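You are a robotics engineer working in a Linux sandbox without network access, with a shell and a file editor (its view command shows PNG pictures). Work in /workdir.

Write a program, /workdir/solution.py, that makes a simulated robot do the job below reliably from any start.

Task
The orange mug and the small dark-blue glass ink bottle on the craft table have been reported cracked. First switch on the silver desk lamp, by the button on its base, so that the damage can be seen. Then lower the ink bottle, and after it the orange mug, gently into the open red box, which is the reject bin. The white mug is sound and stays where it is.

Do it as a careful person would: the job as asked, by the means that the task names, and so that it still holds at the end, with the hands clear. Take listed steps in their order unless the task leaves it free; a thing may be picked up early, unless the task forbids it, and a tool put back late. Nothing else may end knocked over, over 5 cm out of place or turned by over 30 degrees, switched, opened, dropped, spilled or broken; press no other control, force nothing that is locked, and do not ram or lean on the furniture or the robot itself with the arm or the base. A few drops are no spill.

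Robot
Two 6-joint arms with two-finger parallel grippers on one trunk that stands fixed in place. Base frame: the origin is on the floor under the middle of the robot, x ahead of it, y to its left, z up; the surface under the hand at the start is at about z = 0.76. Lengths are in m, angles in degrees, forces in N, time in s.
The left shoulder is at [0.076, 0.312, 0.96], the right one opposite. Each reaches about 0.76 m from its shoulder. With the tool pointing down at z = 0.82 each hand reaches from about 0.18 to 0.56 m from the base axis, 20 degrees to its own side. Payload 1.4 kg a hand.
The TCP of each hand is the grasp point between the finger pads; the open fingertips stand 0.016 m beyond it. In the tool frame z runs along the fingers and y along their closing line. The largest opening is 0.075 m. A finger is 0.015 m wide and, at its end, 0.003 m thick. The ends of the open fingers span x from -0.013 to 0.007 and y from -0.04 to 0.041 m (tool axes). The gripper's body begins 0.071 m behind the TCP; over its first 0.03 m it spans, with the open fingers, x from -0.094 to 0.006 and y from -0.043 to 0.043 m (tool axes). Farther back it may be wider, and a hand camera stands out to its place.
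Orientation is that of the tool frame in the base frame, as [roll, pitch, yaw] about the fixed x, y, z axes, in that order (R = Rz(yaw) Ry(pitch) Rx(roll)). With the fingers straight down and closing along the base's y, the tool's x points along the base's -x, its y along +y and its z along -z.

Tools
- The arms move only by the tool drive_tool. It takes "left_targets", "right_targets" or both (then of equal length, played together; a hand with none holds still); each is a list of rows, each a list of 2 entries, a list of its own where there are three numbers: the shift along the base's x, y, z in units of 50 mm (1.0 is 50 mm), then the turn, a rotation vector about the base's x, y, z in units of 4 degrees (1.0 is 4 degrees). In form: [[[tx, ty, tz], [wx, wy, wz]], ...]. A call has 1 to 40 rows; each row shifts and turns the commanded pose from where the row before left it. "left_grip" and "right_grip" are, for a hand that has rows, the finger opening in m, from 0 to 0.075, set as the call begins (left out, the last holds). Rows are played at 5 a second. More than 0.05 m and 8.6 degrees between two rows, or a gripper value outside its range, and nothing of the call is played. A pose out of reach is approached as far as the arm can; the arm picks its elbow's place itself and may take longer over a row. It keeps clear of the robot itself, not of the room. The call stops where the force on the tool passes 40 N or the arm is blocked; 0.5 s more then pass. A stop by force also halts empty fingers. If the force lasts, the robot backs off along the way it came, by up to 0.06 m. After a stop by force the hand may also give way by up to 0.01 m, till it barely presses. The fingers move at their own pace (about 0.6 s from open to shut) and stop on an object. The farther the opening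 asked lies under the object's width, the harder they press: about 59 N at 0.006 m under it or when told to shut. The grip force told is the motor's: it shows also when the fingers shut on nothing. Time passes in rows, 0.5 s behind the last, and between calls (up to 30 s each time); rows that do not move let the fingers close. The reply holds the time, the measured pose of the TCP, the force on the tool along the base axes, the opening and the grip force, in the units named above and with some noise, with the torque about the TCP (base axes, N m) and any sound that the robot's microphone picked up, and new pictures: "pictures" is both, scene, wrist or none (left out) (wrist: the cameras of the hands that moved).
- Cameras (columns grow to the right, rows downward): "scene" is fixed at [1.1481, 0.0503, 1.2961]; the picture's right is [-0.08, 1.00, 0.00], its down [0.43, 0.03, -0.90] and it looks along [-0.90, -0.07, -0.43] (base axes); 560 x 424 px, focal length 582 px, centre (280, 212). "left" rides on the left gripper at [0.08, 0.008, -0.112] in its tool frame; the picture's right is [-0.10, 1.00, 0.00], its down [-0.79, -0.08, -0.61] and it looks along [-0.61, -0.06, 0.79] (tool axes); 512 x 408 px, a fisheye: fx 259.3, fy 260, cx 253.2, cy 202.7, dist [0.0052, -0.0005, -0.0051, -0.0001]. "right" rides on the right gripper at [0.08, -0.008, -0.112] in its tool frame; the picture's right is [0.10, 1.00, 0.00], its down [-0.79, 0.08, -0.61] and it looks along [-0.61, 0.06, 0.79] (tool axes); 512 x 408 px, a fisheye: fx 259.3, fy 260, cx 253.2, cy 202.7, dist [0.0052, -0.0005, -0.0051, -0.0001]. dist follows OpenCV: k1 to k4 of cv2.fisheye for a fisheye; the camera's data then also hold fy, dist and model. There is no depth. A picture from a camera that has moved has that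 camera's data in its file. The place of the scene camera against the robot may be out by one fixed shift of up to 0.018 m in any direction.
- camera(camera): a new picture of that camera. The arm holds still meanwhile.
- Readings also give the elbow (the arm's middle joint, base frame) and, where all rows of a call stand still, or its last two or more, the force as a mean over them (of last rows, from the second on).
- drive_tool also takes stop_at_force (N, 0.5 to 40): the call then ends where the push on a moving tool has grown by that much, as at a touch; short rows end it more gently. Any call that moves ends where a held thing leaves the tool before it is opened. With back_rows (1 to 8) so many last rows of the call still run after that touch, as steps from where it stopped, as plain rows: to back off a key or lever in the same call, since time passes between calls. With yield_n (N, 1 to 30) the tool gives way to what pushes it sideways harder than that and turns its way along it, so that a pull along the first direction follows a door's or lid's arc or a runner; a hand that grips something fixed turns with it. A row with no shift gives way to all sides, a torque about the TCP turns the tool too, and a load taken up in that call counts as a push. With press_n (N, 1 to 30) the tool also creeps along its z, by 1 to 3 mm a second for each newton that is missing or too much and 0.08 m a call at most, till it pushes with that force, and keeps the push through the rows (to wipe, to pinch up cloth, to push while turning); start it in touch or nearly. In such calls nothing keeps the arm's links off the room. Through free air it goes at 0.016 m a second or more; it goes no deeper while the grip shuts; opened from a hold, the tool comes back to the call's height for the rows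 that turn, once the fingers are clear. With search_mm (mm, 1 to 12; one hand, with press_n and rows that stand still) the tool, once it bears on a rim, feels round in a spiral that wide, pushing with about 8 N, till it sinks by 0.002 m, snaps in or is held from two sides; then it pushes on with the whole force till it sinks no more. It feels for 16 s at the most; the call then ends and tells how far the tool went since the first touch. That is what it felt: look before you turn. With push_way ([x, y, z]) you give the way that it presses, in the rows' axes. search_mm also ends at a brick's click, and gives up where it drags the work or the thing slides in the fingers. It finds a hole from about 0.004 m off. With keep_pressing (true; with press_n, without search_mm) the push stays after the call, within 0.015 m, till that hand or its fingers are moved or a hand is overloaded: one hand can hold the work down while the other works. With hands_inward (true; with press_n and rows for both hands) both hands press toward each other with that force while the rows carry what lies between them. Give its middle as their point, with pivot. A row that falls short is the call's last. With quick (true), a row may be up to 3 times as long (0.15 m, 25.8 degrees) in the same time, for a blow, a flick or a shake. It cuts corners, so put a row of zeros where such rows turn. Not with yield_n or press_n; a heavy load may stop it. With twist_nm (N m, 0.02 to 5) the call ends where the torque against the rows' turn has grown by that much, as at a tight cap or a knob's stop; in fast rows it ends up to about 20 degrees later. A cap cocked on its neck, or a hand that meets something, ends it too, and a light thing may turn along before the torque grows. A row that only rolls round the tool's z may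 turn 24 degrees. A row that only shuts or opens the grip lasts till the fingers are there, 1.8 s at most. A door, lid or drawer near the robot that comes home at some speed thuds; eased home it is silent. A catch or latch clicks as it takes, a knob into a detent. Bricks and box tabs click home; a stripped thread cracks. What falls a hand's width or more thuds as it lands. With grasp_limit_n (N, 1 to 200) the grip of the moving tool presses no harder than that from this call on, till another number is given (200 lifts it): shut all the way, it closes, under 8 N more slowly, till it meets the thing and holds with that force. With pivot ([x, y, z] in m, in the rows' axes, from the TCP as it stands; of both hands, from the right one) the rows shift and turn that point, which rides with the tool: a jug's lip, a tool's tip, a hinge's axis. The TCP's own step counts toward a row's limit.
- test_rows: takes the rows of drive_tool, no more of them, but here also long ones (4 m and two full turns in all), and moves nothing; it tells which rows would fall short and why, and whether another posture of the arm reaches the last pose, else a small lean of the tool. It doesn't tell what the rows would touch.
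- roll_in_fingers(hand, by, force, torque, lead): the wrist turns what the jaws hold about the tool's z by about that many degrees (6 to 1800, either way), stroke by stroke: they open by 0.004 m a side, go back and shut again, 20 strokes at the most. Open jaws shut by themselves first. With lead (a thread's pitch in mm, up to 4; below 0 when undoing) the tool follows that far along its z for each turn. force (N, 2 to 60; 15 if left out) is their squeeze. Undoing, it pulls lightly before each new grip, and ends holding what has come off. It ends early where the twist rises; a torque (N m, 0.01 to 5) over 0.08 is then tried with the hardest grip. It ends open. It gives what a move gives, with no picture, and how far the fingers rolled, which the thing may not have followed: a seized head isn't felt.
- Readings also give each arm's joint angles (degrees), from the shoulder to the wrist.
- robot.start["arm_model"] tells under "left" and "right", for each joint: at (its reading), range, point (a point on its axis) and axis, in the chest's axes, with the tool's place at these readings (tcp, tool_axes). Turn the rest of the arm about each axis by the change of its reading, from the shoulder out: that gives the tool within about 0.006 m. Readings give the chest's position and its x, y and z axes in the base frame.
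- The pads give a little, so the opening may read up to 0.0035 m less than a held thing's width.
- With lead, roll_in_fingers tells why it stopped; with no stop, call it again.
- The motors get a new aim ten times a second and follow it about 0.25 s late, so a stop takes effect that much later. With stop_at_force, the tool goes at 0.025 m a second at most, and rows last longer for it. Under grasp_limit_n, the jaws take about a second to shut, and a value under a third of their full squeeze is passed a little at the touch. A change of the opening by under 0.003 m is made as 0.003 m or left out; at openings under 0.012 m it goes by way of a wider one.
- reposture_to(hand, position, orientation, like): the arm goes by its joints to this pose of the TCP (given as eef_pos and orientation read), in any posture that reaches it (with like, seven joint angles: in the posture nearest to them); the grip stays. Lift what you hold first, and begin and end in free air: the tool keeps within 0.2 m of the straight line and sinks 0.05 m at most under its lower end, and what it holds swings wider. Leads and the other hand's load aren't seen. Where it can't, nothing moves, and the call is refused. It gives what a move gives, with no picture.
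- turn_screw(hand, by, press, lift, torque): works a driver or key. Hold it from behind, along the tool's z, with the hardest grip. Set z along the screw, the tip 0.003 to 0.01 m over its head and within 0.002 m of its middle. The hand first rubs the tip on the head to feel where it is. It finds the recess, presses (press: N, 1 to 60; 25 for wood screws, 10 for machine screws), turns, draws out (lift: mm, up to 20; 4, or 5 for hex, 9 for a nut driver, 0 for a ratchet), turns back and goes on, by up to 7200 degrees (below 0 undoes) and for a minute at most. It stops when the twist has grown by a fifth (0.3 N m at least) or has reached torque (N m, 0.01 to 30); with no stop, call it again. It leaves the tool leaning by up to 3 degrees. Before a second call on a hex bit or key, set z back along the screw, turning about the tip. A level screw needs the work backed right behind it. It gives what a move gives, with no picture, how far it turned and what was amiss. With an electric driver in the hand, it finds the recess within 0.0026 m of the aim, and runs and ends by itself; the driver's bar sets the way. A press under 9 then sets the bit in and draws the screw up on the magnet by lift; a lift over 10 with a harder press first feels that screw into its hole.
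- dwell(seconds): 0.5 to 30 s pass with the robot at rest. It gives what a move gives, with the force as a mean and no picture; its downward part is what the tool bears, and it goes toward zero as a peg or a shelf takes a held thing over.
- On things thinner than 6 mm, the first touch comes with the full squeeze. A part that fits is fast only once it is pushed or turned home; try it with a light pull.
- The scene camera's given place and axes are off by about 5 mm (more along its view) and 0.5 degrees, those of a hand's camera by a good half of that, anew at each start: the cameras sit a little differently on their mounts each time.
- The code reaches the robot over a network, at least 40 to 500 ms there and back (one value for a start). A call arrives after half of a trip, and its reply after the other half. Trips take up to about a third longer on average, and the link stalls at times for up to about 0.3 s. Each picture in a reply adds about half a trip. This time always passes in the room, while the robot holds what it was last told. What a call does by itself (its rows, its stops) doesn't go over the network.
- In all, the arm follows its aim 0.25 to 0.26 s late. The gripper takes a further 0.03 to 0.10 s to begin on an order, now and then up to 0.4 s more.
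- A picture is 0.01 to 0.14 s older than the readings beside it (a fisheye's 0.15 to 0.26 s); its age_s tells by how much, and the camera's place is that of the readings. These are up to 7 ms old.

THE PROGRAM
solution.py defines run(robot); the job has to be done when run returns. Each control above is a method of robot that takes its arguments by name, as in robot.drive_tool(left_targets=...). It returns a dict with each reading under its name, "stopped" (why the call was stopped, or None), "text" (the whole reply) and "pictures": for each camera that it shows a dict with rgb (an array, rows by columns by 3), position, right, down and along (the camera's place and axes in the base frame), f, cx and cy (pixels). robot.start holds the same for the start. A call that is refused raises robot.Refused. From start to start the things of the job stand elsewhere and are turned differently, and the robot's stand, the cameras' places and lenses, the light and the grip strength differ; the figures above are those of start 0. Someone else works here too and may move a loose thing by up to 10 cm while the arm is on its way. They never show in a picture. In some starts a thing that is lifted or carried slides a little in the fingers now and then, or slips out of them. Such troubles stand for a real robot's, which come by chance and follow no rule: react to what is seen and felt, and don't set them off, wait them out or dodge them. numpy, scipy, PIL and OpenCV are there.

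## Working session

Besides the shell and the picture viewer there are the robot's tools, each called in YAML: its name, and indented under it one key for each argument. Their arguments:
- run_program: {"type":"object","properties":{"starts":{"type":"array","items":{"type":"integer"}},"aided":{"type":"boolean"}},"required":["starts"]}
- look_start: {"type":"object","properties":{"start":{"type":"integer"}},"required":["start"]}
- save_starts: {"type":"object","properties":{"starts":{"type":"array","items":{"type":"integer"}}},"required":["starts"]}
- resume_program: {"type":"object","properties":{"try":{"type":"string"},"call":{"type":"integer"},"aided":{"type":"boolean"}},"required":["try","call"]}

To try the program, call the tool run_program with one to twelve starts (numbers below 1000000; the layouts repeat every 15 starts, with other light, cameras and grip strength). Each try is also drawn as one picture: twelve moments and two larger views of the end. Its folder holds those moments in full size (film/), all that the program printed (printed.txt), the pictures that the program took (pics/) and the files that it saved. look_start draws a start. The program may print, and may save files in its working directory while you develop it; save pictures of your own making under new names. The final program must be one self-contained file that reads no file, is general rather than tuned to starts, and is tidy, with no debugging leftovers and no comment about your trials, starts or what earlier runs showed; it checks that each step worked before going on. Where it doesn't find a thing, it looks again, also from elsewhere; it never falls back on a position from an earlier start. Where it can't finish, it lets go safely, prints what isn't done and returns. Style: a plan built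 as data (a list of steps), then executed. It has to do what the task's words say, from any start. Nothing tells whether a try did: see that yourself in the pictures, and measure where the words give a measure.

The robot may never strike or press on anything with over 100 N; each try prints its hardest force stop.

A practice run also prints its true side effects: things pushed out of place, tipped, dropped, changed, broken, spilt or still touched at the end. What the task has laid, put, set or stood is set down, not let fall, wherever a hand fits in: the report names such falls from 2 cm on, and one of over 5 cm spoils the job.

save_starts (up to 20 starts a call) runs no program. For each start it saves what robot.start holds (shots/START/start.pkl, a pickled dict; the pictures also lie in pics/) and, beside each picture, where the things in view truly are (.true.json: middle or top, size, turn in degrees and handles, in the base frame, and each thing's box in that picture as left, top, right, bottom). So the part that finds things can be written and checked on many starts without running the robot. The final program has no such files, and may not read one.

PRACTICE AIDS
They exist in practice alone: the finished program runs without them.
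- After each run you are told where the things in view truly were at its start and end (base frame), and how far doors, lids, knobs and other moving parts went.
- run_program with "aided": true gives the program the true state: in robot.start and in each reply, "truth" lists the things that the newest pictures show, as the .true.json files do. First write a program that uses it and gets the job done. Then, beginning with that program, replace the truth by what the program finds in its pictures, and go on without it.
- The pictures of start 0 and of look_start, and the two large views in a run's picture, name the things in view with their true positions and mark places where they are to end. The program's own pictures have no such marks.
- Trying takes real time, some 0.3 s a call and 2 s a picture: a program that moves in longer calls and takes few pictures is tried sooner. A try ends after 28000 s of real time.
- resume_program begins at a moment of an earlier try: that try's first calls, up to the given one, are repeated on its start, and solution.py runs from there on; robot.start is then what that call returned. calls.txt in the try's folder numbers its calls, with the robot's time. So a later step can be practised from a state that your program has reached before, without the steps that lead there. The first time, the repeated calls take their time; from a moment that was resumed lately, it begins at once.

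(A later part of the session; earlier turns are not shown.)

```bash
cd /workdir && cat src/c_arm.py && cat src/y_sabotage.py src/z_debug.py
```

```text
# ---------------------------------------------------------------- one arm

OUT_OF_REACH = "hand out of reach"
EMPTY_GAP = {"bottle": 0.02, "mug": 0.002}  # under its thinnest part


class Arm:
    """An arm's readings, kinematics and motions. Poses given to it are true poses: `error` is
    the step from the read pose of the tool to the true one."""

    FRICTION = np.array([0.25, 0.55, 0.55, 0.4, 0.42, 0.3]) * DEG  # how far joints trail their aim
    STIFFNESS = np.array([80, 80, 80, 10, 10, 10])  # N m to the radian
    STRAIGHTEST_ELBOW = 24 * DEG

    def __init__(self, robot, side):
        self.robot, self.side = robot, side
        start = robot.start
        model = start["arm_model"][side]
        chest = Pose(np.array(start["chest axes"], float).T, np.array(start["chest position"], float))
        self.live = [k for k, (low, high) in enumerate(model["range"]) if high > low]
        self.rest = np.array(model["at"])[self.live] * DEG
        self.limits = np.array(model["range"])[self.live].T * DEG
        self.limits[0, 2] = self.STRAIGHTEST_ELBOW
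        self.pivots = chest.points(np.array(model["point"])[self.live])
        self.hinges = unit(np.array(model["axis"])[self.live] @ chest.axes.T)
        tool = Rotation.from_matrix(np.array(model["tool_axes"]).T).as_matrix()
        self.rest_tool = chest @ Pose(tool, np.array(model["tcp"]))
        self.error = np.zeros(6)
        self.held, self.hold = None, None  # the thing in the fingers and its pose in the tool's frame
        self.least_gap = self.least_squeeze = 0.0  # under these, the load has slid
        self.sag = self.bare_sag = np.zeros(6)  # how far joints rest from their aim, friction apart
        self.sag_gain = 0.5
        self.clicks = 0
        self.read(start)
        self.command = self.reading
        self.stated_mount = self.mount = self.reading.inverse() @ camera_pose(start["pictures"][side])

    def read(self, reply):
        angles = Rotation.from_euler("xyz", reply[self.side + "_orientation"], degrees=True)
        self.reading = Pose(angles.as_matrix(), np.array(reply[self.side + "_eef_pos"], float))
        self.joints = np.array(reply[self.side + "_joint angles"])[self.live] * DEG
        self.gap, self.squeeze = reply[self.side + "_finger_gap"], reply[self.side + "_grasp_force"]

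    def listen(self, reply):
        self.clicks += sum(line.count("click") for line in reply["text"].splitlines() if line.startswith("heard"))

    @property
    def pose(self):
        return self.reading.moved(self.error)

    def outward(self, point):
        """The heading from the shoulder to a point."""
        return bearing(point - self.pivots[0])

    def way_out(self, pose):
        """Straight up with a load, else the steepest way up in the plane between the fingers."""
        closing = pose.axes[..., 1]
        return UP if self.held else unit(UP - closing[..., 2:] * closing)

    def forward(self, joints):
        """The tool's pose and the joints' points and axes."""
        chain = Pose(np.eye(3), np.zeros(3))
        points, axes = [], []
        for k, (pivot, hinge) in enumerate(zip(self.pivots, self.hinges)):
            swing = turn(np.multiply.outer(joints[..., k] - self.rest[k], hinge))
            chain = chain @ Pose(swing, pivot - swing @ pivot)
            points.append(chain.point(pivot))
            axes.append(chain.axes @ hinge)
        return chain @ self.rest_tool, np.stack(points, -2), np.stack(axes, -2)

    def solve(self, goal, rounds=16):
        """Joint angles for poses as read, and by how much they miss."""
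        joints = np.broadcast_to(self.joints, goal.origin.shape[:-1] + (6,))
        for _ in range(rounds):
            tool, points, axes = self.forward(joints)
            twist = 0.5 * np.cross(tool.axes, goal.axes, axis=-2).sum(axis=-1)
            miss = np.concatenate([0.2 * twist, goal.origin - tool.origin], -1)
            slopes = np.concatenate([0.2 * axes, np.cross(axes, tool.origin[..., None, :] - points)], -1)
            normal = slopes @ np.swapaxes(slopes, -1, -2) + 1e-4 * np.eye(6)
            change = np.linalg.solve(normal, slopes @ miss[..., None])[..., 0]
            change /= np.maximum(1, np.abs(change).max(axis=-1, keepdims=True) / 0.5)
            joints = np.clip(joints + change, *self.limits)
        return joints, np.linalg.norm(miss, axis=-1)

    def drive(self, aims, grip=None, pause=2, **options):
        """Play a list of commanded poses, then pause for some rows. Gives the reason for a stop."""
        aims = [self.command] + aims + (aims[-1:] or [self.command]) * pause
        if grip is not None:
            options[self.side + "_grip"] = float(np.clip(grip, 0, OPEN))
        for first in range(0, len(aims) - 1, 40):
            part = aims[first:first + 41]
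            steps = [a.step_to(b) for a, b in zip(part, part[1:])]
            rows = [[(s[3:] / 0.05).tolist(), (s[:3] / (4 * DEG)).tolist()] for s in steps]
            reply = self.robot.drive_tool(**{self.side + "_targets": rows}, **options)
            self.read(reply)
            self.listen(reply)
            stop = reply["stopped"] or (OUT_OF_REACH if OUT_OF_REACH in reply["text"] else None)
            self.command = self.reading if stop else part[-1]
            if self.held and (self.gap < self.least_gap or self.squeeze < self.least_squeeze or "left the tool" in (stop or "")):
                self.report_slip()
            if stop:
                return stop
        return None

    def report_slip(self):
        """The load has moved in the fingers: let them close up, and tell whether they still have it."""
        name, self.held = self.held, None
        for _ in range(8):
            gap = self.gap
            self.drive([], pause=3)
            if self.gap < EMPTY_GAP[name] or (abs(self.gap - gap) < 0.001 and self.squeeze > self.least_squeeze):
                break
        if self.gap >= EMPTY_GAP[name]:
            self.held, self.least_gap = name, self.gap_floor()
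            raise Trouble(f"the {name} slid in the fingers")
        self.unload()
        raise Trouble(f"the {name} slipped out of the fingers")

    @staticmethod
    def line(start, end, pace):
        """Poses from start to end that ease in and out; pace is the mean length of a row."""
        step = start.step_to(end)
        count = int(extent(step) / pace) + 1
        return [start.moved(step * (1 - np.cos(np.pi * (k + 1) / count)) / 2) for k in range(count)]

    def led(self, pose, joints, lead):
        """The aim that lies beyond a pose by these joint angles."""
        return pose.moved(self.forward(joints)[0].step_to(self.forward(joints + lead)[0]))

    def move(self, goal, pace=0.01, **options):
        """Go straight to a pose, with each joint's aim leading by its friction and its sag."""
        aim = goal.moved(-self.error)
        step = self.reading.step_to(aim)
        step *= min(1, 0.03 / (extent(step) + 1e-9))
        marks = [self.reading, self.reading.moved(step), aim.moved(-step), aim, self.command]
        now, early, late, wanted, pulled = self.solve(stack(marks))[0]
        ways = [np.sign(change) * (np.abs(change) > 0.1 * DEG) for change in (early - now, wanted - late)]
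        slack = np.clip(pulled - now - self.sag, -self.FRICTION, self.FRICTION)
        first, last = (self.sag + np.where(way, way * self.FRICTION, slack) for way in ways)
        start, end = self.led(self.reading, now, first), self.led(aim, wanted, last)
        stop = self.drive(self.line(self.command, start, 0.015) + self.line(start, end, pace), **options)
        reached = self.solve(self.reading)[0]
        if not stop and extent(self.reading.step_to(aim)) > 0.03:  # at a joint's end rows fall short untold
            self.command = self.led(self.reading, reached, self.sag)
        elif not stop:
            self.sag = self.sag + np.where(ways[1], self.sag_gain * np.clip(wanted - reached, -3 * DEG, 3 * DEG), 0)
            self.sag_gain = max(0.25, self.sag_gain * 0.65)
        return stop

    def settle(self, goal, within):
        """Move to a pose and take out what is left over, unless something is in the way."""
        for attempt in range(3):
            if self.distance(goal) < within or (attempt and self.distance(goal) > 0.02):
                break
            stop = self.move(goal)
            if stop:
                return stop
        return None

    def push(self, point, force):
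        """Bear straight down with a point of the tool, by bending each joint's spring for its
        share of the force. Gives how far the point sank."""
        joints = self.solve(self.reading)[0]
        tool, pivots, hinges = self.forward(joints)
        torques = np.cross(hinges, tool.point(point) - pivots) @ -UP * force
        lead = self.sag + torques / self.STIFFNESS + np.tanh(torques / 0.1) * self.FRICTION
        height = self.reading.point(point)[2]
        self.drive(self.line(self.command, self.led(self.reading, joints, lead), 0.008))
        return height - self.reading.point(point)[2]

    def gap_floor(self):
        """A solid thing keeps its width in the fingers, while a pinched wall may settle."""
        return self.gap - 0.002 if self.gap > 0.025 else EMPTY_GAP["mug"]

    def load(self, name, hold):
        self.held, self.hold = name, hold
        self.least_gap, self.least_squeeze = self.gap_floor(), min(4, self.squeeze / 4)
        self.bare_sag, self.sag_gain = self.sag, 0.9

    def unload(self):
        self.held, self.sag = None, self.bare_sag

    def grip(self, gap, **options):
        self.drive([], grip=gap, pause=6, **options)

    def distance(self, goal):
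        return np.linalg.norm(goal.origin - self.pose.origin)

    def view(self):
        """A new picture, and the tool's read pose that goes with it."""
        reply = self.robot.camera(camera=self.side)
        self.listen(reply)
        picture = reply["pictures"][self.side]
        return View(picture, self.mount.inverse(), self.gap), camera_pose(picture) @ self.stated_mount.inverse()

    def calibrate_mount(self):
        """Find where the camera truly sits, from the open fingertips in its picture."""
        view, _ = self.view()
        tips = [("dark", finger(side, self.gap, [0.016, 0.0])) for side in (-1, 1)]
        tool = self.stated_mount.inverse()
        fit = view.fit(np.zeros(3), np.eye(3) * 0.003 ** 2, tool.shifted, tips, np.zeros(view.size, bool), [8, 5, 3, 2])
        if fit.met > 0.45:
            self.mount = tool.shifted(fit.state).inverse()
        return fit.met > 0.45


# ---- sabotage hooks (development only)
_SAB = dict(mode=SABOTAGE, done=False)
_lift0, _lower0, _home0 = Job.lift, Job.lower_into_box, Job.home_in
def _rng(job):
    return np.random.default_rng(int(abs(np.sum(job.right.robot.start["right_eef_pos"]) + np.sum(job.right.robot.start["right_force"]) + np.sum(job.right.robot.start["left_force"])) * 1e4))
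def _drop(job, tilt, height, shift=np.zeros(3)):
    arm = job.right; _SAB["done"] = True
    name = arm.held
    print(f"SABOTAGE drop {name} tilt {np.round(tilt / DEG)} height {height:.3f}")
    goal = arm.pose.moved(np.r_[tilt, shift])
    foot = (goal @ arm.hold).points(load_balls(name)[:, :3])[:, 2].min() - TABLE
    arm.move(goal); arm.move(goal.shifted((height - foot) * UP))
    arm.held = None; arm.drive([], grip=min(OPEN, arm.gap + 0.015), pause=3)
    arm.move(arm.pose.shifted(0.07 * UP)); arm.held = name
    arm.drive([], grip=0.0, pause=5)
def _lift(self):
    _lift0(self); arm = self.right; mode = _SAB["mode"].split()
    if not _SAB["done"] and mode[0] == "drop" and arm.held == mode[1]:
        r = _rng(self); _drop(self, np.r_[r.normal(size=2) * 6 * DEG, 0], r.uniform(0.04, 0.11))
_rise0 = Job.rise
def _rise(self, arm, height=ABOVE_THINGS):
    import sys
    _rise0(self, arm, height); mode = _SAB["mode"].split()
    if mode[0] == "slack" and arm.held and arm.held in mode[1:] and arm.held not in _SAB and sys._getframe(1).f_code.co_name in ("pick_up", "lift"):
        r = _rng(self); r.uniform(size=len(arm.held)); h = r.uniform(0.025, 0.085)
        if arm.pose.origin[2] - self.taken_from.origin[2] > h - 0.012 or sys._getframe(1).f_code.co_name == "lift":
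            _SAB[arm.held] = True; name, arm.held = arm.held, None
            print(f"SABOTAGE slack {name} at {arm.pose.origin[2] - self.taken_from.origin[2]:.3f}")
            arm.drive([], grip=max(0.0125, arm.gap + 0.004), pause=1)
            arm.drive([], grip=0.0, pause=4, grasp_limit_n=GRIPS[name, False][0].squeeze); arm.held = name
            arm.drive([], pause=1)
Job.rise = _rise
def _pick(self, _p=Job.pick_up):
    _p(self); mode = _SAB["mode"].split(); arm = self.right; name = arm.held
    if mode[0] == "fell" and name in mode[1:] and not _SAB.get("lay" + name) and _SAB.get("n" + name, 0) < 4:
        _SAB["n" + name] = _SAB.get("n" + name, 0) + 1; r = _rng(self); r.uniform(size=len(name) + 5 * _SAB["n" + name])
        print(f"SABOTAGE fell {name}")
        if name == "bottle":
            a = r.uniform(-np.pi, np.pi); goal = arm.pose.moved(np.r_[yawed(a)[:, 0] * 14 * DEG, 0.02, 0, 0]); arm.move(goal); arm.move(goal.shifted((0.045 - self.foot_height()) * UP))
        else: arm.move(arm.pose.shifted((r.uniform(0.06, 0.1) - self.foot_height()) * UP))
        arm.held = None
        arm.drive([], grip=max(0.0125, arm.gap + 0.004), pause=2)
        arm.drive([], grip=0.0, pause=4, grasp_limit_n=GRIPS[name, False][0].squeeze); arm.held = name
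        arm.drive([], pause=1)
def _stand(self, _s=Job.stand_up):
    _SAB["lay" + self.right.held] = True; _s(self)
Job.pick_up, Job.stand_up = _pick, _stand
TRIES = 12
def _descend(self, arm, goal, _d=Job.descend):
    mode = _SAB["mode"].split()
    if not _SAB["done"] and mode[0] == "inbox" and arm.held == mode[1]:
        r = _rng(self); _drop(self, np.r_[r.normal(size=2) * 10 * DEG, 0], r.uniform(0.085, 0.1))
    _d(self, arm, goal)
def _home(self, arm, name, choose, stages, gap):
    mode = _SAB["mode"].split()
    if mode[0] == "moved" and name not in _SAB and name in self.scene.known:
        _SAB[name] = True; r = _rng(self); r.uniform(size=len(name)); a, d = r.uniform(-np.pi, np.pi), r.uniform(0.04, 0.1)
        print(f"SABOTAGE belief of {name} off by {d * np.cos(a):.3f} {d * np.sin(a):.3f}")
        self.scene.place(name)[:2] += [d * np.cos(a), d * np.sin(a)]
    return _home0(self, arm, name, choose, stages, gap)
def _take(self, name, _t=Job.take):
    mode = _SAB["mode"].split(); arm, scene = self.right, self.scene
    if not _SAB["done"] and mode[0] == "knock" and name == mode[1]:
        _SAB["done"] = True; r = _rng(self); foot = scene.spot(name).origin
        h, rad, far = {"bottle": (0.06, 0.016, 0.045), "mug": (0.078, 0.035, 0.06)}[name]
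        for _ in range(200):
            a = r.uniform(-np.pi, np.pi); way = yawed(a)[:, 0]; axes = tool_axes(arm.outward(foot), 22 * DEG)
            ps = [Pose(axes, foot + way * s + h * UP - axes @ FINGERTIP) for s in (-rad - 0.02, far - rad)]
            room = clearance(scene, arm, stack(ps), 0.0, name)[0].min()
            land = foot + way * (0.06 if name == "bottle" else 0.08) + 0.02 * UP
            free = min(to_thing(n if n != "lamp" else "lamp base", scene.pose(n).inverse().point(land)) for n in scene.known - {name})
            if room > 0.005 and free > 0.04 and land[0] > foot[0] - 0.03: break
        print(f"SABOTAGE knock {name} toward {a / DEG:.0f} room {room:.3f} free {free:.3f}")
        self.travel(arm, ps[0].shifted(0.07 * UP), grip=0.0); scene.look(arm)
        ps = [p.shifted(scene.spot(name).origin - foot) for p in ps]
        arm.move(ps[0]); arm.settle(ps[0], 0.003); arm.move(ps[1], 0.024); self.rise(arm)
        raise Trouble("knocked")
    _t(self, name)
Job.lift, Job.descend, Job.home_in, Job.take = _lift, _descend, _home, _take


# ---- debug hooks (development only)
import copy, pickle, time, builtins
def print(*a, **k):
    with open("log.txt", "a") as f: builtins.print(*a, **k, file=f)
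    if str(a[0]).startswith(("Trouble", "Not done")): builtins.print(*a, **k)
_DBG = dict(truth={}, looks=[], n=0)
def _true_places():
    T = _DBG["truth"]; P = {}
    for n, k in (("box", "open gift box"), ("mug", "gift mug"), ("bottle", "blue ink bottle")):
        if k in T:
            t = T[k]; a = t["yaw"] * DEG; c = np.array(t["centre"])
            if n == "mug" and t["tilt"] < 45: c = c - 0.0195 * np.array([np.cos(a), np.sin(a), 0])
            P[n] = np.r_[c[:2], a, c[2] - {"box": .04, "mug": .045, "bottle": .034}[n], t["tilt"]]
    if "desk lamp switch" in T and "desk lamp" in T:
        a = T["desk lamp"]["yaw"] * DEG + np.arctan2(-0.03, 0.047); b = np.array(T["desk lamp switch"]["centre"])
        P["lamp"] = np.r_[(b - yawed(a) @ BUTTON)[:2], a, TABLE, 0]
    return P
class _Robot:
    def __init__(s, r):
        s.r, s.start, s.Refused = r, r.start, r.Refused; s.note(r.start)
    def note(s, rep):
        for t in rep.get("truth") or []: _DBG["truth"][t["name"]] = t
    def camera(s, **k):
        rep = s.r.camera(**k); _DBG["n"] += 1; _DBG["cam"] = _DBG.get("cam", 0) + 1; s.note(rep); _DBG["pic"] = rep["pictures"][k["camera"]]; return rep
    def drive_tool(s, **k):
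        rep = s.r.drive_tool(**k); _DBG["n"] += 1; s.note(rep); _DBG["rep"] = rep; return rep
_drive, _look, _run, _best = Arm.drive, Scene.look, run, best_pose
def _d(self, aims, grip=None, pause=2, **o):
    import sys
    who = [sys._getframe(i).f_code.co_name for i in (1, 2, 3)]; goal = sys._getframe(1).f_locals.get("goal"); stop = "?"
    try:
        stop = _drive(self, aims, grip, pause, **o); return stop
    finally:
        r = _DBG["rep"]; heard = [l[:120] for l in r["text"].split("\n") if not l.startswith(("left_", "right_", "chest", "truth", "clock", "right joints allow", "left joints allow")) and l.strip()]
        off = "" if goal is None else "off %s %.1fdeg" % (((self.pose.origin - goal.origin) * 1000).round(1), np.linalg.norm(self.pose.step_to(goal)[:3]) / DEG)
        print(f"#{_DBG['n']} t={r['clock']} {self.side[0]} {'<'.join(who)} at {self.pose.origin.round(3)} {off} gap {self.gap} sq {self.squeeze} F {r[self.side + '_force']} q3 {self.joints[2] / DEG:.0f} sag {(self.sag[1:4] / DEG).round(1)}",
              "foot %.1f" % ((((self.pose @ self.hold).points(load_balls(self.held)[:, :3])[:, 2].min()) - TABLE) * 1000) if self.held else "", (r["stopped"] or stop or "")[:75], *heard)
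def _l(self, arm, **k):
    snap = copy.deepcopy(self.__dict__), {a: copy.deepcopy(b) for a, b in arm.__dict__.items() if a != "robot"}
    t0 = time.process_time(); seen = _look(self, arm, **k); P = _true_places(); out = []
    for n in sorted(seen):
        if n == arm.held:
            p = arm.pose @ arm.hold; e = p.origin - (P[n][[0, 1, 3]] if n in P else 0)
            out.append(f"HELD {n} {(e * 1000).round(0)} tilt {np.arccos(min(1, p.axes[2, 2])) / DEG:.0f}/{P[n][4] if n in P else ''} in tool {(arm.hold.origin * 1000).round(0)}")
        elif n in P:
            e = self.place(n)[:3] - P[n][:3]; per = {"box": np.pi / 2, "bottle": 1e-9}.get(n, 2 * np.pi)
            out.append(f"{n}({e[0] * 1000:.0f},{e[1] * 1000:.0f},{((e[2] + per / 2) % per - per / 2) / DEG:.0f})" + (f"TILT{P[n][4]}" if P[n][4] > 3 else "") + (f"LIES{(self.place(n)[:3] * [1000, 1000, 1 / DEG]).round(0)}" if self.lies(n) else ""))
        else: out.append(f"{n}{(self.place(n) * [1000, 1000, 1 / DEG, 1]).round(0)}")
    for n, p in P.items():
        old = _DBG.setdefault("old", {}).get(n)
        if old is not None and n != arm.held and np.linalg.norm(old[:2] - p[:2]) > 0.0025: out.append(f"TRULYMOVED {n} {((p - old)[:2] * 1000).round(0)} {(p - old)[2] / DEG:.0f}deg")
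        _DBG["old"][n] = p
    print(f"#{_DBG['n']}   LOOK {arm.side[0]} err {(arm.error[:3] / DEG).round(1)} {(arm.error[3:] * 1000).round(0)}", *out, f"{time.process_time() - t0:.1f}s")
    pickle.dump(dict(scene=snap[0], arm=snap[1], k=k, pic=_DBG["pic"], truth=P, raw=copy.deepcopy(_DBG["truth"])) if 0 else dict(scene=snap[0], arm={a: (tuple(b) if isinstance(b, Pose) else b) for a, b in snap[1].items()}, k=k, pic={a: b for a, b in _DBG["pic"].items() if a != "rgb"}, truth=P, cam=_DBG["cam"]), open(f"look{_DBG['n']:03d}.pkl", "wb"))
    return seen
def best_pose(scene, arm, poses, *a, **k):
    t0 = time.process_time(); p, room = _best(scene, arm, poses, *a, **k)
    print(f"      plan {p.origin.round(3)} heading {bearing(np.cross(p.axes[:, 1], UP)) / DEG:.0f} lean {np.arccos(-p.axes[2, 2]) / DEG:.0f} room {room * 1000:.0f} {time.process_time() - t0:.1f}s"); return p, room
_grip = Arm.grip
def _g(self, gap, **o):
    def note(tag):
        _DBG["robot"].camera(camera="scene"); P = _true_places()
        print("      TRUE", tag, *[f"{n} {(p[[0, 1, 3]] * 1000).round(0)} tilt {p[4]}" for n, p in P.items() if n != "lamp"])
    if _DBG["truth"] and gap > 0: note("before release")
    _grip(self, gap, **o)
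    if _DBG["truth"] and gap > 0: note("after")
Arm.drive, Scene.look, Arm.grip = _d, _l, _g
def run(robot):
    _DBG['robot'] = _Robot(robot); _run(_DBG['robot'])
```

```bash
cd /workdir && cat src/d_scene.py
```

```text
# ---------------------------------------------------------------- what stands where

SEED_COLOURS = {"box": "red", "mug": "orange", "bottle": "blue"}
TURNS = {"box": np.arange(-40, 50, 10) * DEG, "mug": [0.0], "bottle": [0.0]}
LYING_TURNS = {"mug": np.arange(-90, 90, 15) * DEG, "bottle": np.arange(-180, 180, 15) * DEG}
ALL_ROUND = np.arange(0, 360, 4) * DEG
SIDES = np.array([-1, 1])
FARTHEST_MOVE = 0.16
LEAST_SIGHT = {"box": 0.25, "mug": 0.45, "bottle": 0.45}
BOX_OPENING = [(None, grid([-0.08, 0.08], [-0.08, 0.08], [BOX_HEIGHT]))]
FLOOR = TABLE + BOX_WALL


def on_level(view, camera, pixel, level):
    """Where a pixel's ray meets a level plane within the arms' range, else None."""
    ray = camera.axes @ view.ray(pixel)
    if ray[2] < -0.15:
        point = camera.origin + ray * (level - camera.origin[2]) / ray[2]
        if 0.15 < point[0] < 0.8 and abs(point[1]) < 0.65:
            return point
    return None


class Scene:
    """A Kalman filter over both hands' errors and each thing's place. A place is x, y, yaw and
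    the side of the thing's posture, which the filter leaves as it is."""

    SLOTS = {"left": slice(0, 6), "right": slice(6, 12), "box": slice(12, 16),
             "mug": slice(16, 20), "bottle": slice(20, 24), "lamp": slice(24, 28)}

    def __init__(self):
        self.state = np.zeros(28)
        self.spread = np.diag(([3 * DEG] * 3 + [0.006] * 3) * 2 + [0.05, 0.05, 0.3, 0.1] * 4) ** 2
        self.known = set()
        self.may_lie = set()  # things that may be either way up
        self.out_of_sight = set()  # things that the last picture could not have shown
        self.last_look = {}
        self.handle_votes = np.zeros((2, len(ALL_ROUND)))

    def place(self, name):
        return self.state[self.SLOTS[name]]

    def in_box(self, name, place=None):
        if name == "box" or "box" not in self.known or (place is None and name not in self.known):
            return False
        place = self.place(name) if place is None else place
        return np.abs(self.pose("box").inverse().point([place[0], place[1], 0])[:2]).max() < BOX_HALF

    def side(self, name, place=None):
        return round(float((self.place(name) if place is None else place)[3]))

    def lies(self, name, place=None):
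        return self.side(name, place) != 0

    def spot(self, name, place=None):
        """The level frame on the surface below a thing."""
        x, y, yaw, _ = place = self.place(name) if place is None else place
        return Pose(yawed(yaw), np.array([x, y, FLOOR if self.in_box(name, place) else TABLE]))

    def pose(self, name, place=None):
        return self.spot(name, place) @ posture(name, self.side(name, place))

    def middle(self, name, place=None):
        return self.pose(name, place).point(UP * HEIGHTS[name] / 2)

    def restart(self, name, place, doubt=0.05):
        """Take a thing to be newly put at about this place."""
        slot = self.SLOTS[name]
        self.state[slot] = place
        self.spread[slot, :] = self.spread[:, slot] = 0
        self.spread[slot, slot] = np.diag([doubt, doubt, 0.3, 0.1]) ** 2
        self.known.add(name)
        if name == "mug":
            self.handle_votes = 0.01 * (np.cos(ALL_ROUND - place[2]) + place[3] * SIDES[:, None])

    def put(self, name, pose, doubt=0.05):
        """Take a thing to have been let go in this pose."""
        handle, _, axis = pose.axes.T
        if axis[2] > 0.7:
            place = np.r_[pose.origin[:2], bearing(handle), 0]
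        else:
            place = np.r_[pose.point(UP * HEIGHTS[name] / 2)[:2], bearing(axis), np.copysign(1, np.cross(axis, handle)[2])]
        self.restart(name, place, doubt)

    def move(self, name, place):
        """Take a thing to have been moved here, with all that is in it."""
        move = self.pose(name, place) @ self.pose(name).inverse()
        for inside in [other for other in self.known if name == "box" and self.in_box(other)]:
            self.put(inside, move @ self.pose(inside))
        self.restart(name, place)

    def loosen(self, name, doubts):
        self.spread[self.SLOTS[name], self.SLOTS[name]] += np.diag(doubts) ** 2

    def hidden(self, view, camera, name, place, blind):
        """The pixels in which other things may cover one at this place."""
        hidden, into = blind.copy(), camera.inverse()
        away = np.linalg.norm(self.middle(name, place) - camera.origin)
        for other in self.known - {name, "lamp"}:
            pose = into @ self.pose(other)
            if other == "box" and self.in_box(name, place):
                hidden |= view.cover(SHAPES["box"], pose) & ~view.cover(BOX_OPENING, pose, 0)
            elif np.linalg.norm(self.middle(other) - camera.origin) < away or (name == "box" and self.in_box(other)):
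                hidden |= view.cover(COVERS[other], pose)
        return hidden

    def share_in_sight(self, view, camera, name, blind):
        cover = view.cover(SHAPES[name], camera.inverse() @ self.pose(name), 0)
        return np.sum(cover & ~self.hidden(view, camera, name, self.place(name), blind)) / (np.sum(cover) + 1)

    def slide(self, view, camera, name, place, hidden, reach):
        """The best match near a place: its score, its place and the share in sight."""
        into = camera.inverse()
        score, shift, sight = view.match(SHAPES[name], into @ self.pose(name, place), hidden, reach)
        middle = self.middle(name, place)
        point = on_level(view, camera, view.project(into.point(middle)) + shift, middle[2])
        if point is None:
            return 0.0, place, sight
        place = np.r_[point[:2], place[2:]]
        if name != "box":  # a small thing that is cut by the picture's edge fits in too many ways
            sight *= view.framed(SHAPES[name], into @ self.pose(name, place)) ** 3
        return score, place, sight

    def search(self, view, camera, name, place, hidden_at, reach):
        """Like slide, but over all turns too; the given turn is kept unless another fits better."""
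        _, place, _ = self.slide(view, camera, name, place, hidden_at(place), reach)
        hidden = hidden_at(place)
        turns, reach = (LYING_TURNS[name], reach) if self.lies(name, place) else (TURNS[name], 10)
        tries = [self.slide(view, camera, name, place + [0, 0, extra, 0], hidden, reach) for extra in turns]
        return tries[np.argmax([t[0] + 0.01 * (extra == 0) for t, extra in zip(tries, turns)])]

    def matches(self, view, camera, name, hidden_at):
        """Scores and places at which the picture may show a thing, first trying where it was."""
        if name in self.known:
            score, place, sight = self.search(view, camera, name, self.place(name).copy(), hidden_at, 30)
            if score > 0.55 and sight > LEAST_SIGHT[name]:
                yield score, place
        for pixel, _, _ in blobs(view.masks[SEED_COLOURS[name]] * ~view.blind)[:5]:
            point = on_level(view, camera, pixel, TABLE + HEIGHTS[name] / 2)
            if point is not None and self.may_be_at(name, point):
                for side in (0, self.side(name) or 1) if name in self.may_lie else (self.side(name),):
                    seed = np.r_[point[:2], self.place(name)[2], side]
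                    score, place, sight = self.search(view, camera, name, seed, hidden_at, 40)
                    if score > 0.6 and sight > 0.6:
                        yield score, place

    def may_be_at(self, name, point):
        return name not in self.known or np.linalg.norm(point[:2] - self.place(name)[:2]) < FARTHEST_MOVE

    def find_handle(self, view, camera, hidden):
        """Turn the mug to where the pictures so far show its handle best. As the handle sits nearer
        the rim than the foot, it also tells the ends of a lying mug apart."""
        into, place, lies = camera.inverse(), self.place("mug"), self.lies("mug")
        line = np.vstack([np.linspace(a, b, 4, endpoint=False) for a, b in zip(HANDLE, HANDLE[1:])])
        lines = np.array([posture("mug", side).points(line) @ yawed(-ALL_ROUND) for side in SIDES * lies])
        pixels = view.project(into.points(lines + self.spot("mug").origin))
        clear = sample((~(hidden | view.cover(SHAPES["mug"], into @ self.pose("mug"), 2))).astype(np.float32), pixels)
        votes = np.mean((sample(view.masks["orange"], pixels) - 0.4) * clear, axis=-1)
        self.handle_votes = 0.85 * self.handle_votes + gaussian_filter1d(votes, 1, mode="wrap")
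        yaws = place[2] + np.array([0, np.pi]) if lies else ALL_ROUND
        votes = [np.interp(yaws, ALL_ROUND, row, period=2 * np.pi) for row in self.handle_votes]
        side, yaw = np.unravel_index(np.argmax(votes), np.shape(votes))
        place[2:] = yaws[yaw], SIDES[side] * lies

    def button_like(self, view, camera, hidden, darkness):
        """The places of round dark spots that have the button's size."""
        for pixel, area, size in blobs((view.dip < darkness) & ~hidden):
            button = on_level(view, camera, pixel, TABLE + BUTTON[2] - 0.003)
            if button is not None and area > 0.6 * size.prod() and size.max() < 1.8 * size.min():
                radius = 0.0075 * view.focal[0] / np.linalg.norm(button - camera.origin)
                if 0.55 < area / (np.pi * radius ** 2) < 1.8 and self.may_be_at("lamp", button):
                    yield button

    def lamp_matches(self, view, camera, hidden):
        """The same for the lamp: its button where it was, or else one with the edge of the base round it."""
        for darkness in (0.52, 0.42, 0.64) if "lamp" in self.known else ():
            for button in self.button_like(view, camera, hidden, darkness):
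                shift = (button - self.pose("lamp").point(BUTTON))[:2]
                if np.linalg.norm(shift) < 0.012:
                    yield 1.0, self.place("lamp") + np.r_[shift, 0, 0]
        rings = (SHAPES["lamp"][0][1] - BUTTON + 0.003 * UP) @ yawed(-ALL_ROUND)
        scales = np.arange(0.88, 1.13, 0.03)[:, None, None, None]
        for darkness in (0.42, 0.52):
            for button in self.button_like(view, camera, hidden, darkness):
                support = view.ring_support((rings + scales * (button - camera.origin)) @ camera.axes, hidden).max(axis=0)
                if support.max() > 0.33:
                    yaw = ALL_ROUND[support.argmax()]
                    yield support.max() + 0.22, np.r_[(button - yawed(yaw) @ BUTTON)[:2], yaw, 0]

    def has_moved(self, view, camera_at, name, place):
        """Whether a thing shows farther from its old place than the doubts about both allow."""
        if name not in self.known or np.abs(place[2:] - self.place(name)[2:]).max() > 12 * DEG:
            return True

        def pixel(state):
            return view.project(camera_at(state).inverse().point(self.middle(name, state[self.SLOTS[name]])))

        expected = pixel(self.state)
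        slopes = np.column_stack([(pixel(self.state + 1e-5 * e) - expected) / 1e-5 for e in np.eye(28)])
        off = view.project(camera_at(self.state).inverse().point(self.middle(name, place))) - expected
        return off @ np.linalg.solve(slopes @ self.spread @ slopes.T + 4 * np.eye(2), off) > 14

    def refitted(self, view, camera_at, name, place, hidden, moved):
        """A copy of the scene with a thing fitted to the picture, starting from a place; and that fit."""
        scene, slot = deepcopy(self), self.SLOTS[name]
        if moved:
            scene.move(name, place)
        guess = scene.state.copy()
        guess[slot] = place
        fit = view.fit(scene.state, scene.spread, lambda x: camera_at(x).inverse() @ scene.pose(name, x[slot]),
                       SHAPES[name], hidden, [7, 5, 3, 2], guess)
        scene.state, scene.spread = fit.state, fit.spread
        if name == "mug":
            scene.find_handle(view, camera_at(fit.state), hidden)
        return scene, fit

    def locate(self, view, camera_at, name, blind):
        """Update from the match of a thing that the picture's edges bear out best; true if there is one."""
        camera, fitted = camera_at(self.state), []

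        def hidden_at(place):
            return self.hidden(view, camera, name, place, blind)

        matches = (self.lamp_matches(view, camera, hidden_at(self.place(name)) if name in self.known else blind)
                   if name == "lamp" else self.matches(view, camera, name, hidden_at))
        for score, place in matches:
            place[2] = self.place(name)[2] + wrapped(place[2] - self.place(name)[2])
            moved = self.has_moved(view, camera_at, name, place)
            scene, fit = self.refitted(view, camera_at, name, place, hidden_at(place), moved)
            if not moved and fit.met < 0.8:
                other, better = self.refitted(view, camera_at, name, place, hidden_at(place), True)
                if better.met > max(0.75, fit.met + 0.15):
                    scene, fit, moved = other, better, True
            if fit.met > (0.1 if score > 0.85 else 0.4):
                doubt = 0.08 * self.lies(name, place) + moved * (0.12 if fit.met > 0.7 else 0.75)
                fitted.append(((fit.met - 0.3) * fit.tried * score * (1 - doubt), scene))
            if fit.met > 0.8 and score > 0.7 and name in self.known - self.may_lie:
                break
        if fitted:
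            vars(self).update(vars(max(fitted, key=lambda f: f[0])[1]))
        return bool(fitted)

    def follow_hold(self, view, arm):
        """Measure how the held thing sits in the fingers; true if it was seen."""
        parts, drops = SHAPES[arm.held], np.arange(0, 0.04, 0.012)
        poses = [arm.mount.inverse() @ arm.hold.shifted(-drop * UP @ arm.pose.axes) for drop in drops]
        matches = [view.match(parts, pose, view.blind, 30) for pose in poses]
        best = np.argmax([match[0] for match in matches] - 2 * drops)
        pose, (score, shift, _) = poses[best], matches[best]
        if score < 0.3:
            return False
        middle = pose.point(UP * HEIGHTS[arm.held] / 2)
        guess = np.r_[0, 0, 0, view.ray(view.project(middle) + shift) * np.linalg.norm(middle) - middle]
        centred = Pose(pose.axes, middle)

        def posed(step):
            return centred.moved(step) @ centred.inverse() @ pose

        spread = np.diag([0.15] * 3 + [0.01] * 3) ** 2
        fit = view.fit(np.zeros(6), spread, posed, parts, view.blind, [14, 10, 6, 4, 2.5], guess)
        if fit.met > 0.4:
            arm.hold = arm.mount @ posed(fit.state)
        return fit.met > 0.4

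    def look(self, arm, follow=True):
        """Take a picture with a hand's camera and update from it. Gives the names of what it showed."""
        view, reading = arm.view()
        way = np.linalg.norm(reading.origin - self.last_look.get(arm.side, reading.origin))
        self.last_look[arm.side] = reading.origin
        self.loosen(arm.side, [(0.15 + 2 * way) * DEG] * 3 + [0.001 + 0.02 * way] * 3)
        for name in SHAPES:
            self.loosen(name, [0.0007, 0.0007, 0.01, 0])

        def camera_at(state):
            return reading.moved(state[self.SLOTS[arm.side]]) @ arm.mount

        seen, blind = set(), view.blind
        if arm.held:
            if follow and self.follow_hold(view, arm):
                seen.add(arm.held)
            blind = blind | view.cover(COVERS[arm.held], arm.mount.inverse() @ arm.hold, 5)
        for name in SHAPES:
            if name != arm.held and (name != "lamp" or arm.side == "left") and self.locate(view, camera_at, name, blind):
                seen.add(name)
        self.out_of_sight = {name for name in self.known - seen - {"lamp"}
                             if self.share_in_sight(view, camera_at(self.state), name, blind) < LEAST_SIGHT[name] + 0.1}
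        arm.error = self.state[self.SLOTS[arm.side]].copy()
        return seen
```

```bash
cd /workdir && cat src/a_geometry.py src/b_view.py
```

```text
"""Switch the desk lamp on, then lower the ink bottle and the orange mug into the red box.

The left hand presses the lamp's button and the right hand carries. Things are found by fitting
their shapes to the hand cameras' pictures; the same fit tells how far each hand truly is from its
readings. Poses are chosen for reach and clearance, and each step is checked before the next.
Lengths are in metres, angles in radians.
"""
from collections import namedtuple
from copy import deepcopy

import cv2
import numpy as np
from scipy.ndimage import gaussian_filter1d, map_coordinates
from scipy.spatial.transform import Rotation

DEG = np.pi / 180
UP = np.array([0.0, 0.0, 1.0])
TABLE = 0.76
OPEN = 0.075

BOX_HALF, BOX_HEIGHT, BOX_WALL = 0.085, 0.08, 0.004
MUG_RADIUS, MUG_HEIGHT = 0.035, 0.09
BOTTLE_RADIUS, BOTTLE_HEIGHT = 0.0255, 0.07
BUTTON = np.array([0.056, 0.0, 0.025])  # middle of its top; the lamp's x points to the button
FINGERTIP = np.array([0.004, 0.0, 0.016])  # the corner that leads when the tool leans


class Trouble(Exception):
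    """A step cannot be carried on as begun."""


# ---------------------------------------------------------------- geometry

class Pose(namedtuple("Pose", "axes origin")):
    """A rigid pose, or an array of them."""

    def __matmul__(self, other):
        return Pose(self.axes @ other.axes, self.point(other.origin))

    def point(self, local):
        return (self.axes @ np.asarray(local, float)[..., None])[..., 0] + self.origin

    def points(self, local):
        return local @ np.swapaxes(self.axes, -1, -2) + self.origin[..., None, :]

    def inverse(self):
        back = np.swapaxes(self.axes, -1, -2)
        return Pose(back, -(back @ self.origin[..., None])[..., 0])

    def shifted(self, shift):
        return Pose(self.axes, self.origin + shift)

    def moved(self, step):
        """Turned about its origin by step[:3] and shifted by step[3:]."""
        return Pose(turn(step[:3]) @ self.axes, self.origin + step[3:])

    def step_to(self, other):
        angle = Rotation.from_matrix(other.axes @ self.axes.T).as_rotvec()
        return np.r_[angle, other.origin - self.origin]

    def pick(self, index):
        return Pose(self.axes[index], self.origin[index])


def stack(poses):
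    return Pose(*map(np.array, zip(*poses)))


def extent(step):
    """The length of a step, with its turn counted a third of a metre out."""
    return max(np.linalg.norm(step[3:]), np.linalg.norm(step[:3]) / 3)


def turn(vector):
    return Rotation.from_rotvec(vector).as_matrix()


def yawed(angle):
    return turn(np.multiply.outer(angle, UP))


def unit(vectors):
    return vectors / (np.linalg.norm(vectors, axis=-1, keepdims=True) + 1e-12)


def wrapped(angle):
    return (angle + np.pi) % (2 * np.pi) - np.pi


def bearing(vector):
    return np.arctan2(vector[..., 1], vector[..., 0])


def tool_axes(heading, lean):
    """Fingers down, leaning toward the heading, with a level closing line."""
    return yawed(heading) @ turn(np.multiply.outer(lean, [0, -1, 0])) @ np.diag([-1.0, 1.0, -1.0])


def heading_of(tool):
    return bearing(np.cross(tool.axes[..., 1], UP))


def grid(*ranges):
    return np.stack(np.meshgrid(*ranges, indexing="ij"), -1).reshape(-1, len(ranges))


def lathe(*rings, sides=32):
    """Points on level circles, each given as (radius, height)."""
    a = np.arange(sides) * 2 * np.pi / sides
    return np.vstack([np.c_[r * np.cos(a), r * np.sin(a), np.full(sides, z)] for r, z in rings])


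def rod(start, end, radius):
    ball = radius * lathe((0.5, -0.87), (0.87, -0.5), (1, 0), (0.87, 0.5), (0.5, 0.87), sides=12)
    return np.vstack([ball + start, ball + end])


def finger(side, gap, levels, across=2):
    """Points round a finger's cross-sections at the given tool z."""
    far = np.interp(levels, [-0.055, -0.04, -0.02, 0.016], [-0.096, -0.064, -0.04, -0.008])
    thick = np.interp(levels, [-0.06, -0.03, 0.0, 0.016], [0.027, 0.015, 0.0055, 0.0023])
    face = gap / 2 + 0.0005
    return np.vstack([grid(np.linspace(x, 0.0068, across), [side * face, side * (face + t)], [z])
                      for x, t, z in zip(far, thick, levels)])


# Each thing is a stack of convex parts, lowest first, with the colour class that marks them.
SHAPES = {
    "box": [("red", grid([-BOX_HALF, BOX_HALF], [-BOX_HALF, BOX_HALF], [0, BOX_HEIGHT]))],
    "mug": [("orange", lathe((0.0305, 0), (0.0333, 0.003), (MUG_RADIUS, 0.089), (0.034, MUG_HEIGHT)))],
    "bottle": [("dark", lathe((0.023, 0), (BOTTLE_RADIUS, 0.002), (BOTTLE_RADIUS, 0.008))),
               (None, lathe((BOTTLE_RADIUS, 0.008), (BOTTLE_RADIUS, 0.04))),
               ("dark", lathe((BOTTLE_RADIUS, 0.04), (BOTTLE_RADIUS, 0.042), (0.0135, 0.055))),
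               ("dark", lathe((0.0155, 0.055), (0.0155, BOTTLE_HEIGHT)))],
    "lamp": [("metal", lathe((0.0775, 0.018), sides=64)),
             ("spot", lathe((0.0075, -0.0065), (0.0075, 0)) + BUTTON),
             (None, lathe((0.017, 0.025), (0.02, 0.07)))],
}
HANDLE = np.array([[0.035, 0, 0.025], [0.0575, 0, 0.025], [0.067, 0, 0.036],
                   [0.067, 0, 0.064], [0.0575, 0, 0.075], [0.035, 0, 0.075]])
COVERS = dict(SHAPES, mug=SHAPES["mug"] + [(None, rod(a, b, 0.0055)) for a, b in zip(HANDLE, HANDLE[1:])])
HEIGHTS = {"box": BOX_HEIGHT, "mug": MUG_HEIGHT, "bottle": BOTTLE_HEIGHT, "lamp": 0.04}
LYING_RADII = {"mug": 0.034, "bottle": BOTTLE_RADIUS}


def posture(name, side):
    """A thing's pose over the spot below it. It stands (side 0), or it lies along the spot's x with
    any handle resting on the table to the left (1) or to the right (-1)."""
    if not side:
        return Pose(np.eye(3), np.zeros(3))
    return Pose(turn([0, 90 * DEG, 0]) @ yawed(side * 65 * DEG), np.array([-HEIGHTS[name] / 2, 0, LYING_RADII[name]]))


# ---------------------------------------------------------------- one picture

Fit = namedtuple("Fit", "state spread met tried")


def disc(radius):
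    return cv2.getStructuringElement(cv2.MORPH_ELLIPSE, (2 * radius + 1, 2 * radius + 1))


def sample(image, pixels):
    return map_coordinates(image, [pixels[..., 1], pixels[..., 0]], order=1)


def blobs(mask):
    """Middle, area and bounding size of a mask's patches, largest first."""
    _, _, stats, middles = cv2.connectedComponentsWithStats(mask.astype(np.uint8))
    order = np.argsort(-stats[1:, 4]) + 1
    return [(middles[k], stats[k, 4], stats[k, 2:4]) for k in order if stats[k, 4] >= 10]


def camera_pose(picture):
    axes = np.array([picture["right"], picture["down"], picture["along"]], float).T
    return Pose(Rotation.from_matrix(axes).as_matrix(), np.array(picture["position"], float))


class View:
    """A hand camera's picture. All points and poses here are in the camera's frame."""

    def __init__(self, picture, tool, gap):
        self.focal = np.array([picture["f"], picture.get("fy", picture["f"])])
        self.centre = np.array([picture["cx"], picture["cy"]])
        self.bend = np.r_[np.asarray(picture["dist"])[::-1], 1.0]
        self.rgb = np.asarray(picture["rgb"], np.float32)
        self.size = self.rgb.shape[:2]
        self.blind = self.hand_mask(tool, gap)
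        self.classify(camera_pose(picture).inverse())

    def project(self, points):
        off = np.hypot(points[..., 0], points[..., 1]) + 1e-9
        angle = np.arctan2(off, points[..., 2])
        scale = angle * np.polyval(self.bend, np.minimum(angle, 1.5) ** 2) / off
        return self.centre + self.focal * points[..., :2] * scale[..., None]

    def ray(self, pixel):
        flat = (pixel - self.centre) / self.focal
        angle = bent = np.linalg.norm(flat)
        for _ in range(4):
            angle = bent / np.polyval(self.bend, angle ** 2)
        return np.r_[np.sin(angle) * unit(flat), np.cos(angle)]

    def hand_mask(self, tool, gap):
        """The pixels taken up by the hand or lying outside the lens's circle."""
        parts = [(None, finger(side, gap, levels)) for side in (-1, 1)
                 for levels in ([0.016, 0.0], [0.0, -0.03], [-0.03, -0.07])]
        blind = self.cover(parts, tool, 5)
        v, u = np.indices(self.size)
        blind |= v > self.project(tool.point([-0.09, 0, -0.04]))[1]
        blind |= np.hypot(u - self.centre[0], v - self.centre[1]) > 1.05 * self.focal[0]
        blind[:2] = blind[:, :2] = blind[:, -2:] = True
        return blind

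    def classify(self, base):
        """Sort the pixels by colour, with the table top as the white."""
        spots = self.project(base.points(grid(np.arange(0.2, 0.7, 0.01), np.arange(-0.5, 0.4, 0.01), [TABLE])))
        spots = spots[sample((~self.blind).astype(np.float32), spots) > 0.99].astype(int)
        colours = self.rgb[spots[:, 1], spots[:, 0]] if len(spots) > 30 else self.rgb[~self.blind]
        level = colours.min(axis=1)
        colours = colours[level >= 0.6 * np.percentile(level, 90)]
        warmth = colours[:, 0] / (colours[:, 2] + 1)
        white = np.median(colours[warmth <= np.percentile(warmth, 60)], axis=0)
        self.colour = cv2.GaussianBlur(self.rgb, (0, 0), 0.7) / white.astype(np.float32)
        self.grey = self.colour.mean(axis=2)
        log = np.log(self.colour + 0.03)
        redness, yellowness = log[..., 0] - log[..., 1], log[..., 1] - log[..., 2]
        red = (redness > 0.6) & (yellowness < 0.45 * redness) & (yellowness > -0.25)
        orange = (yellowness > 0.55) & (redness > 0.15) & (redness < 1.1 * yellowness) & ~red
        depth, apart = (cv2.distanceTransform(m.astype(np.uint8), cv2.DIST_L2, 3) for m in (orange, ~orange))
        orange |= (yellowness > 0.2) & (redness > 0.13) & ~red & (apart < 4 + 0.5 * depth.max())  # its sheen
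        blue = (self.grey < 0.45) & (yellowness < -0.25)
        dark = blue | (self.grey < 0.45) & (np.abs(redness) < 0.35) & (yellowness < 0.3)
        around = cv2.morphologyEx(self.grey, cv2.MORPH_CLOSE, np.ones((33, 33), np.uint8))
        self.dip = np.where(red | orange, 1, self.grey / (around + 0.001))
        masks = {"red": red, "orange": orange, "dark": dark, "blue": blue, "spot": self.dip < 0.6}
        self.masks = {name: mask.astype(np.float32) for name, mask in masks.items()}

    def outline(self, points):
        """Evenly spaced points along the visible outline of a convex part."""
        ahead = unit(points.mean(axis=0))
        depth = points @ ahead
        if depth.min() < 0.005 or ahead[2] < -0.1:
            return np.zeros((0, 3))
        across = unit(np.cross(ahead, [0.01, 1.0, 0.0]))
        flat = points @ np.c_[across, np.cross(ahead, across)] / depth[:, None]
        corners = cv2.convexHull(flat.astype(np.float32), returnPoints=False)[:, 0]
        ring = points[np.r_[corners, corners[0]]]
        run = np.r_[0, np.cumsum(np.linalg.norm(np.diff(unit(ring), axis=0), axis=1))]
        marks = np.linspace(0, run[-1], max(12, int(run[-1] * self.focal[0] / 2.5)), endpoint=False)
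        return np.column_stack([np.interp(marks, run, ring[:, k]) for k in range(3)])

    def paint(self, parts, pose):
        """A picture of the parts' numbers (from 1), and each part's outline."""
        numbers = np.zeros(self.size, np.uint8)
        outlines = [self.outline(pose.points(points)) for _, points in parts]
        from_below = pose.inverse().origin[2] < 0.02
        for k in range(len(parts))[::-1 if from_below else 1]:
            if len(outlines[k]):
                corners = np.round(self.project(outlines[k]) * 16).astype(np.int32)
                cv2.fillPoly(numbers, [corners], k + 1, shift=4)
        return numbers, outlines

    def framed(self, parts, pose):
        """The share of a shape's points that lie within the picture."""
        pixels = self.project(pose.points(np.vstack([points for _, points in parts])))
        return np.mean(np.all((pixels > 0) & (pixels < self.size[::-1]), axis=1))

    def cover(self, parts, pose, margin=3):
        return cv2.dilate(self.paint(parts, pose)[0], disc(margin)) > 0

    def ring_support(self, rings, hidden):
        """How well the picture's edges run along each closed ring of points (up to 1)."""
        pixels = self.project(rings)
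        tangents = unit(np.roll(pixels, -1, -2) - np.roll(pixels, 1, -2))
        down, right = (sample(g, pixels) for g in np.gradient(cv2.GaussianBlur(self.grey, (0, 0), 1.0)))
        across = np.abs(right * tangents[..., 1] - down * tangents[..., 0])
        along = np.abs(right * tangents[..., 0] + down * tangents[..., 1])
        clear = sample((~hidden).astype(np.float32), pixels)
        support = (np.tanh(across / 0.03) - np.tanh(along / 0.03)) * clear
        return support.sum(axis=-1) / np.maximum(clear.sum(axis=-1), 0.7 * clear.shape[-1])

    def match(self, parts, pose, hidden, reach):
        """Slide a shape over the picture: how well it fits at best (up to 1), the pixel shift
        there, and the share of it that is in sight."""
        colour = next(c for c, _ in parts[::-1] if c)
        numbers = self.paint(parts, pose)[0]
        marked = np.array([False] + [c == colour for c, _ in parts])[numbers]
        area = np.count_nonzero(numbers)
        if area < 20:
            return 0.0, np.zeros(2), 0.0
        near = cv2.dilate(numbers, disc(int(np.clip(0.12 * area ** 0.5, 3, 10))))
        x, y, w, h = cv2.boundingRect(near)
        inner = marked[y:y + h, x:x + w].astype(np.float32)
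        outer = (near[y:y + h, x:x + w] > 0) - inner

        def overlap(image, template):
            window = np.pad(image, reach)[y:y + h + 2 * reach, x:x + w + 2 * reach]
            return cv2.matchTemplate(window, template, cv2.TM_CCORR)

        known = (~hidden).astype(np.float32)
        found = self.masks[colour] * known
        in_sight = overlap(known, inner)
        score = overlap(found, inner) / (np.maximum(in_sight, 0.4 * inner.sum()) + overlap(found, outer) + 1)
        row, column = np.unravel_index(score.argmax(), score.shape)
        return score[row, column], np.array([column, row], float) - reach, in_sight[row, column] / (inner.sum() + 1)

    def edges(self, parts, pose, hidden, reach):
        """Pair outline points (in the thing's frame) with the picture's edges beside them.
        Gives points, edge pixels and edge normals, and how many points were tried."""
        numbers, outlines = self.paint(parts, pose)
        numbers = np.pad(numbers, 1)
        colours = np.array([None] + [c for c, _ in parts])
        offsets = np.arange(-reach - 2.5, reach + 2.6, 0.5)
        pairs, tried = [np.zeros((0, 7))], 0

        def number_at(pixels):
            u, v = np.clip(np.round(pixels).astype(int) + 1, 0, np.array(self.size[::-1]) + 1).T
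            return numbers[v, u]

        for k, ((colour, _), ring) in enumerate(zip(parts, outlines)):
            if colour is None or not len(ring):
                continue
            pixels = self.project(ring)
            normals = unit(np.roll(pixels, -1, 0) - np.roll(pixels, 1, 0))[:, ::-1] * [1, -1]
            normals *= np.sign(np.sum(normals * (pixels - pixels.mean(axis=0))))
            keep = (number_at(pixels - 1.5 * normals) == k + 1) & (colours[number_at(pixels + 2.5 * normals)] != colour)
            lines = pixels[:, None] + offsets[:, None] * normals[:, None]
            clear = sample((~hidden).astype(np.float32), lines) > 0.99
            keep &= clear[:, len(offsets) // 2]
            tried += np.count_nonzero(keep)
            profile = np.stack([sample(self.colour[..., c], lines) for c in range(3)], -1)
            slope = np.linalg.norm(profile[:, 6:-4] - profile[:, 4:-6], axis=-1)
            worth = slope * (clear[:, :-10] & clear[:, 10:]) * np.exp(-0.5 * (offsets[5:-5] / reach) ** 2)
            if colour in self.masks:
                inside = sample(self.masks[colour], lines)
                grey = profile.mean(axis=-1)
                brighter = (grey[:, 10:] > 1.4 * grey[:, :-10] + 0.04) & (colour in ("dark", "spot"))
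                worth *= inside[:, 1:-9] * np.maximum(1 - inside[:, 10:], brighter)
            worth[:, 1:-1] *= (slope[:, 1:-1] >= slope[:, :-2]) & (slope[:, 1:-1] >= slope[:, 2:])
            best = worth[:, 1:-1].argmax(axis=1) + 1
            rows = np.arange(len(ring))
            before, peak, after = (slope[rows, best + d] for d in (-1, 0, 1))
            along = offsets[5:-5][best] + 0.25 * (after - before) / np.maximum(2 * peak - before - after, 1e-6)
            keep &= worth[rows, best] > 0.025
            pairs.append(np.c_[pose.inverse().points(ring), pixels + along[:, None] * normals, normals][keep])
        pairs = np.vstack(pairs)
        return pairs[:, :3], pairs[:, 3:5], pairs[:, 5:], tried

    def fit(self, prior, spread, pose_of, parts, hidden, reaches, guess=None):
        """Refine a state and its covariance so that a shape, placed by pose_of(state), lies on the
        picture's edges. Also gives the share of its outline that was met and how many points were tried."""
        state, information = prior if guess is None else guess, np.linalg.inv(spread)
        for reach in reaches:
            points, pixels, normals, tried = self.edges(parts, pose_of(state), hidden, reach)

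            def misses(x):
                return np.sum((self.project(pose_of(x).points(points)) - pixels) * normals, axis=1)

            for _ in range(2):
                miss = misses(state)
                slopes = np.column_stack([(misses(state + 1e-5 * e) - miss) / 1e-5 for e in np.eye(len(state))])
                weights = 30 / max(len(points), 30) / (1 + (3 * miss / reach) ** 2)
                normal = information + slopes.T @ (weights[:, None] * slopes)
                state = state - np.linalg.solve(normal, slopes.T @ (weights * miss) + information @ (state - prior))
        met = np.count_nonzero(np.abs(misses(state)) < 2.6)
        return Fit(state, np.linalg.inv(normal), met / max(tried, 10), tried)
```

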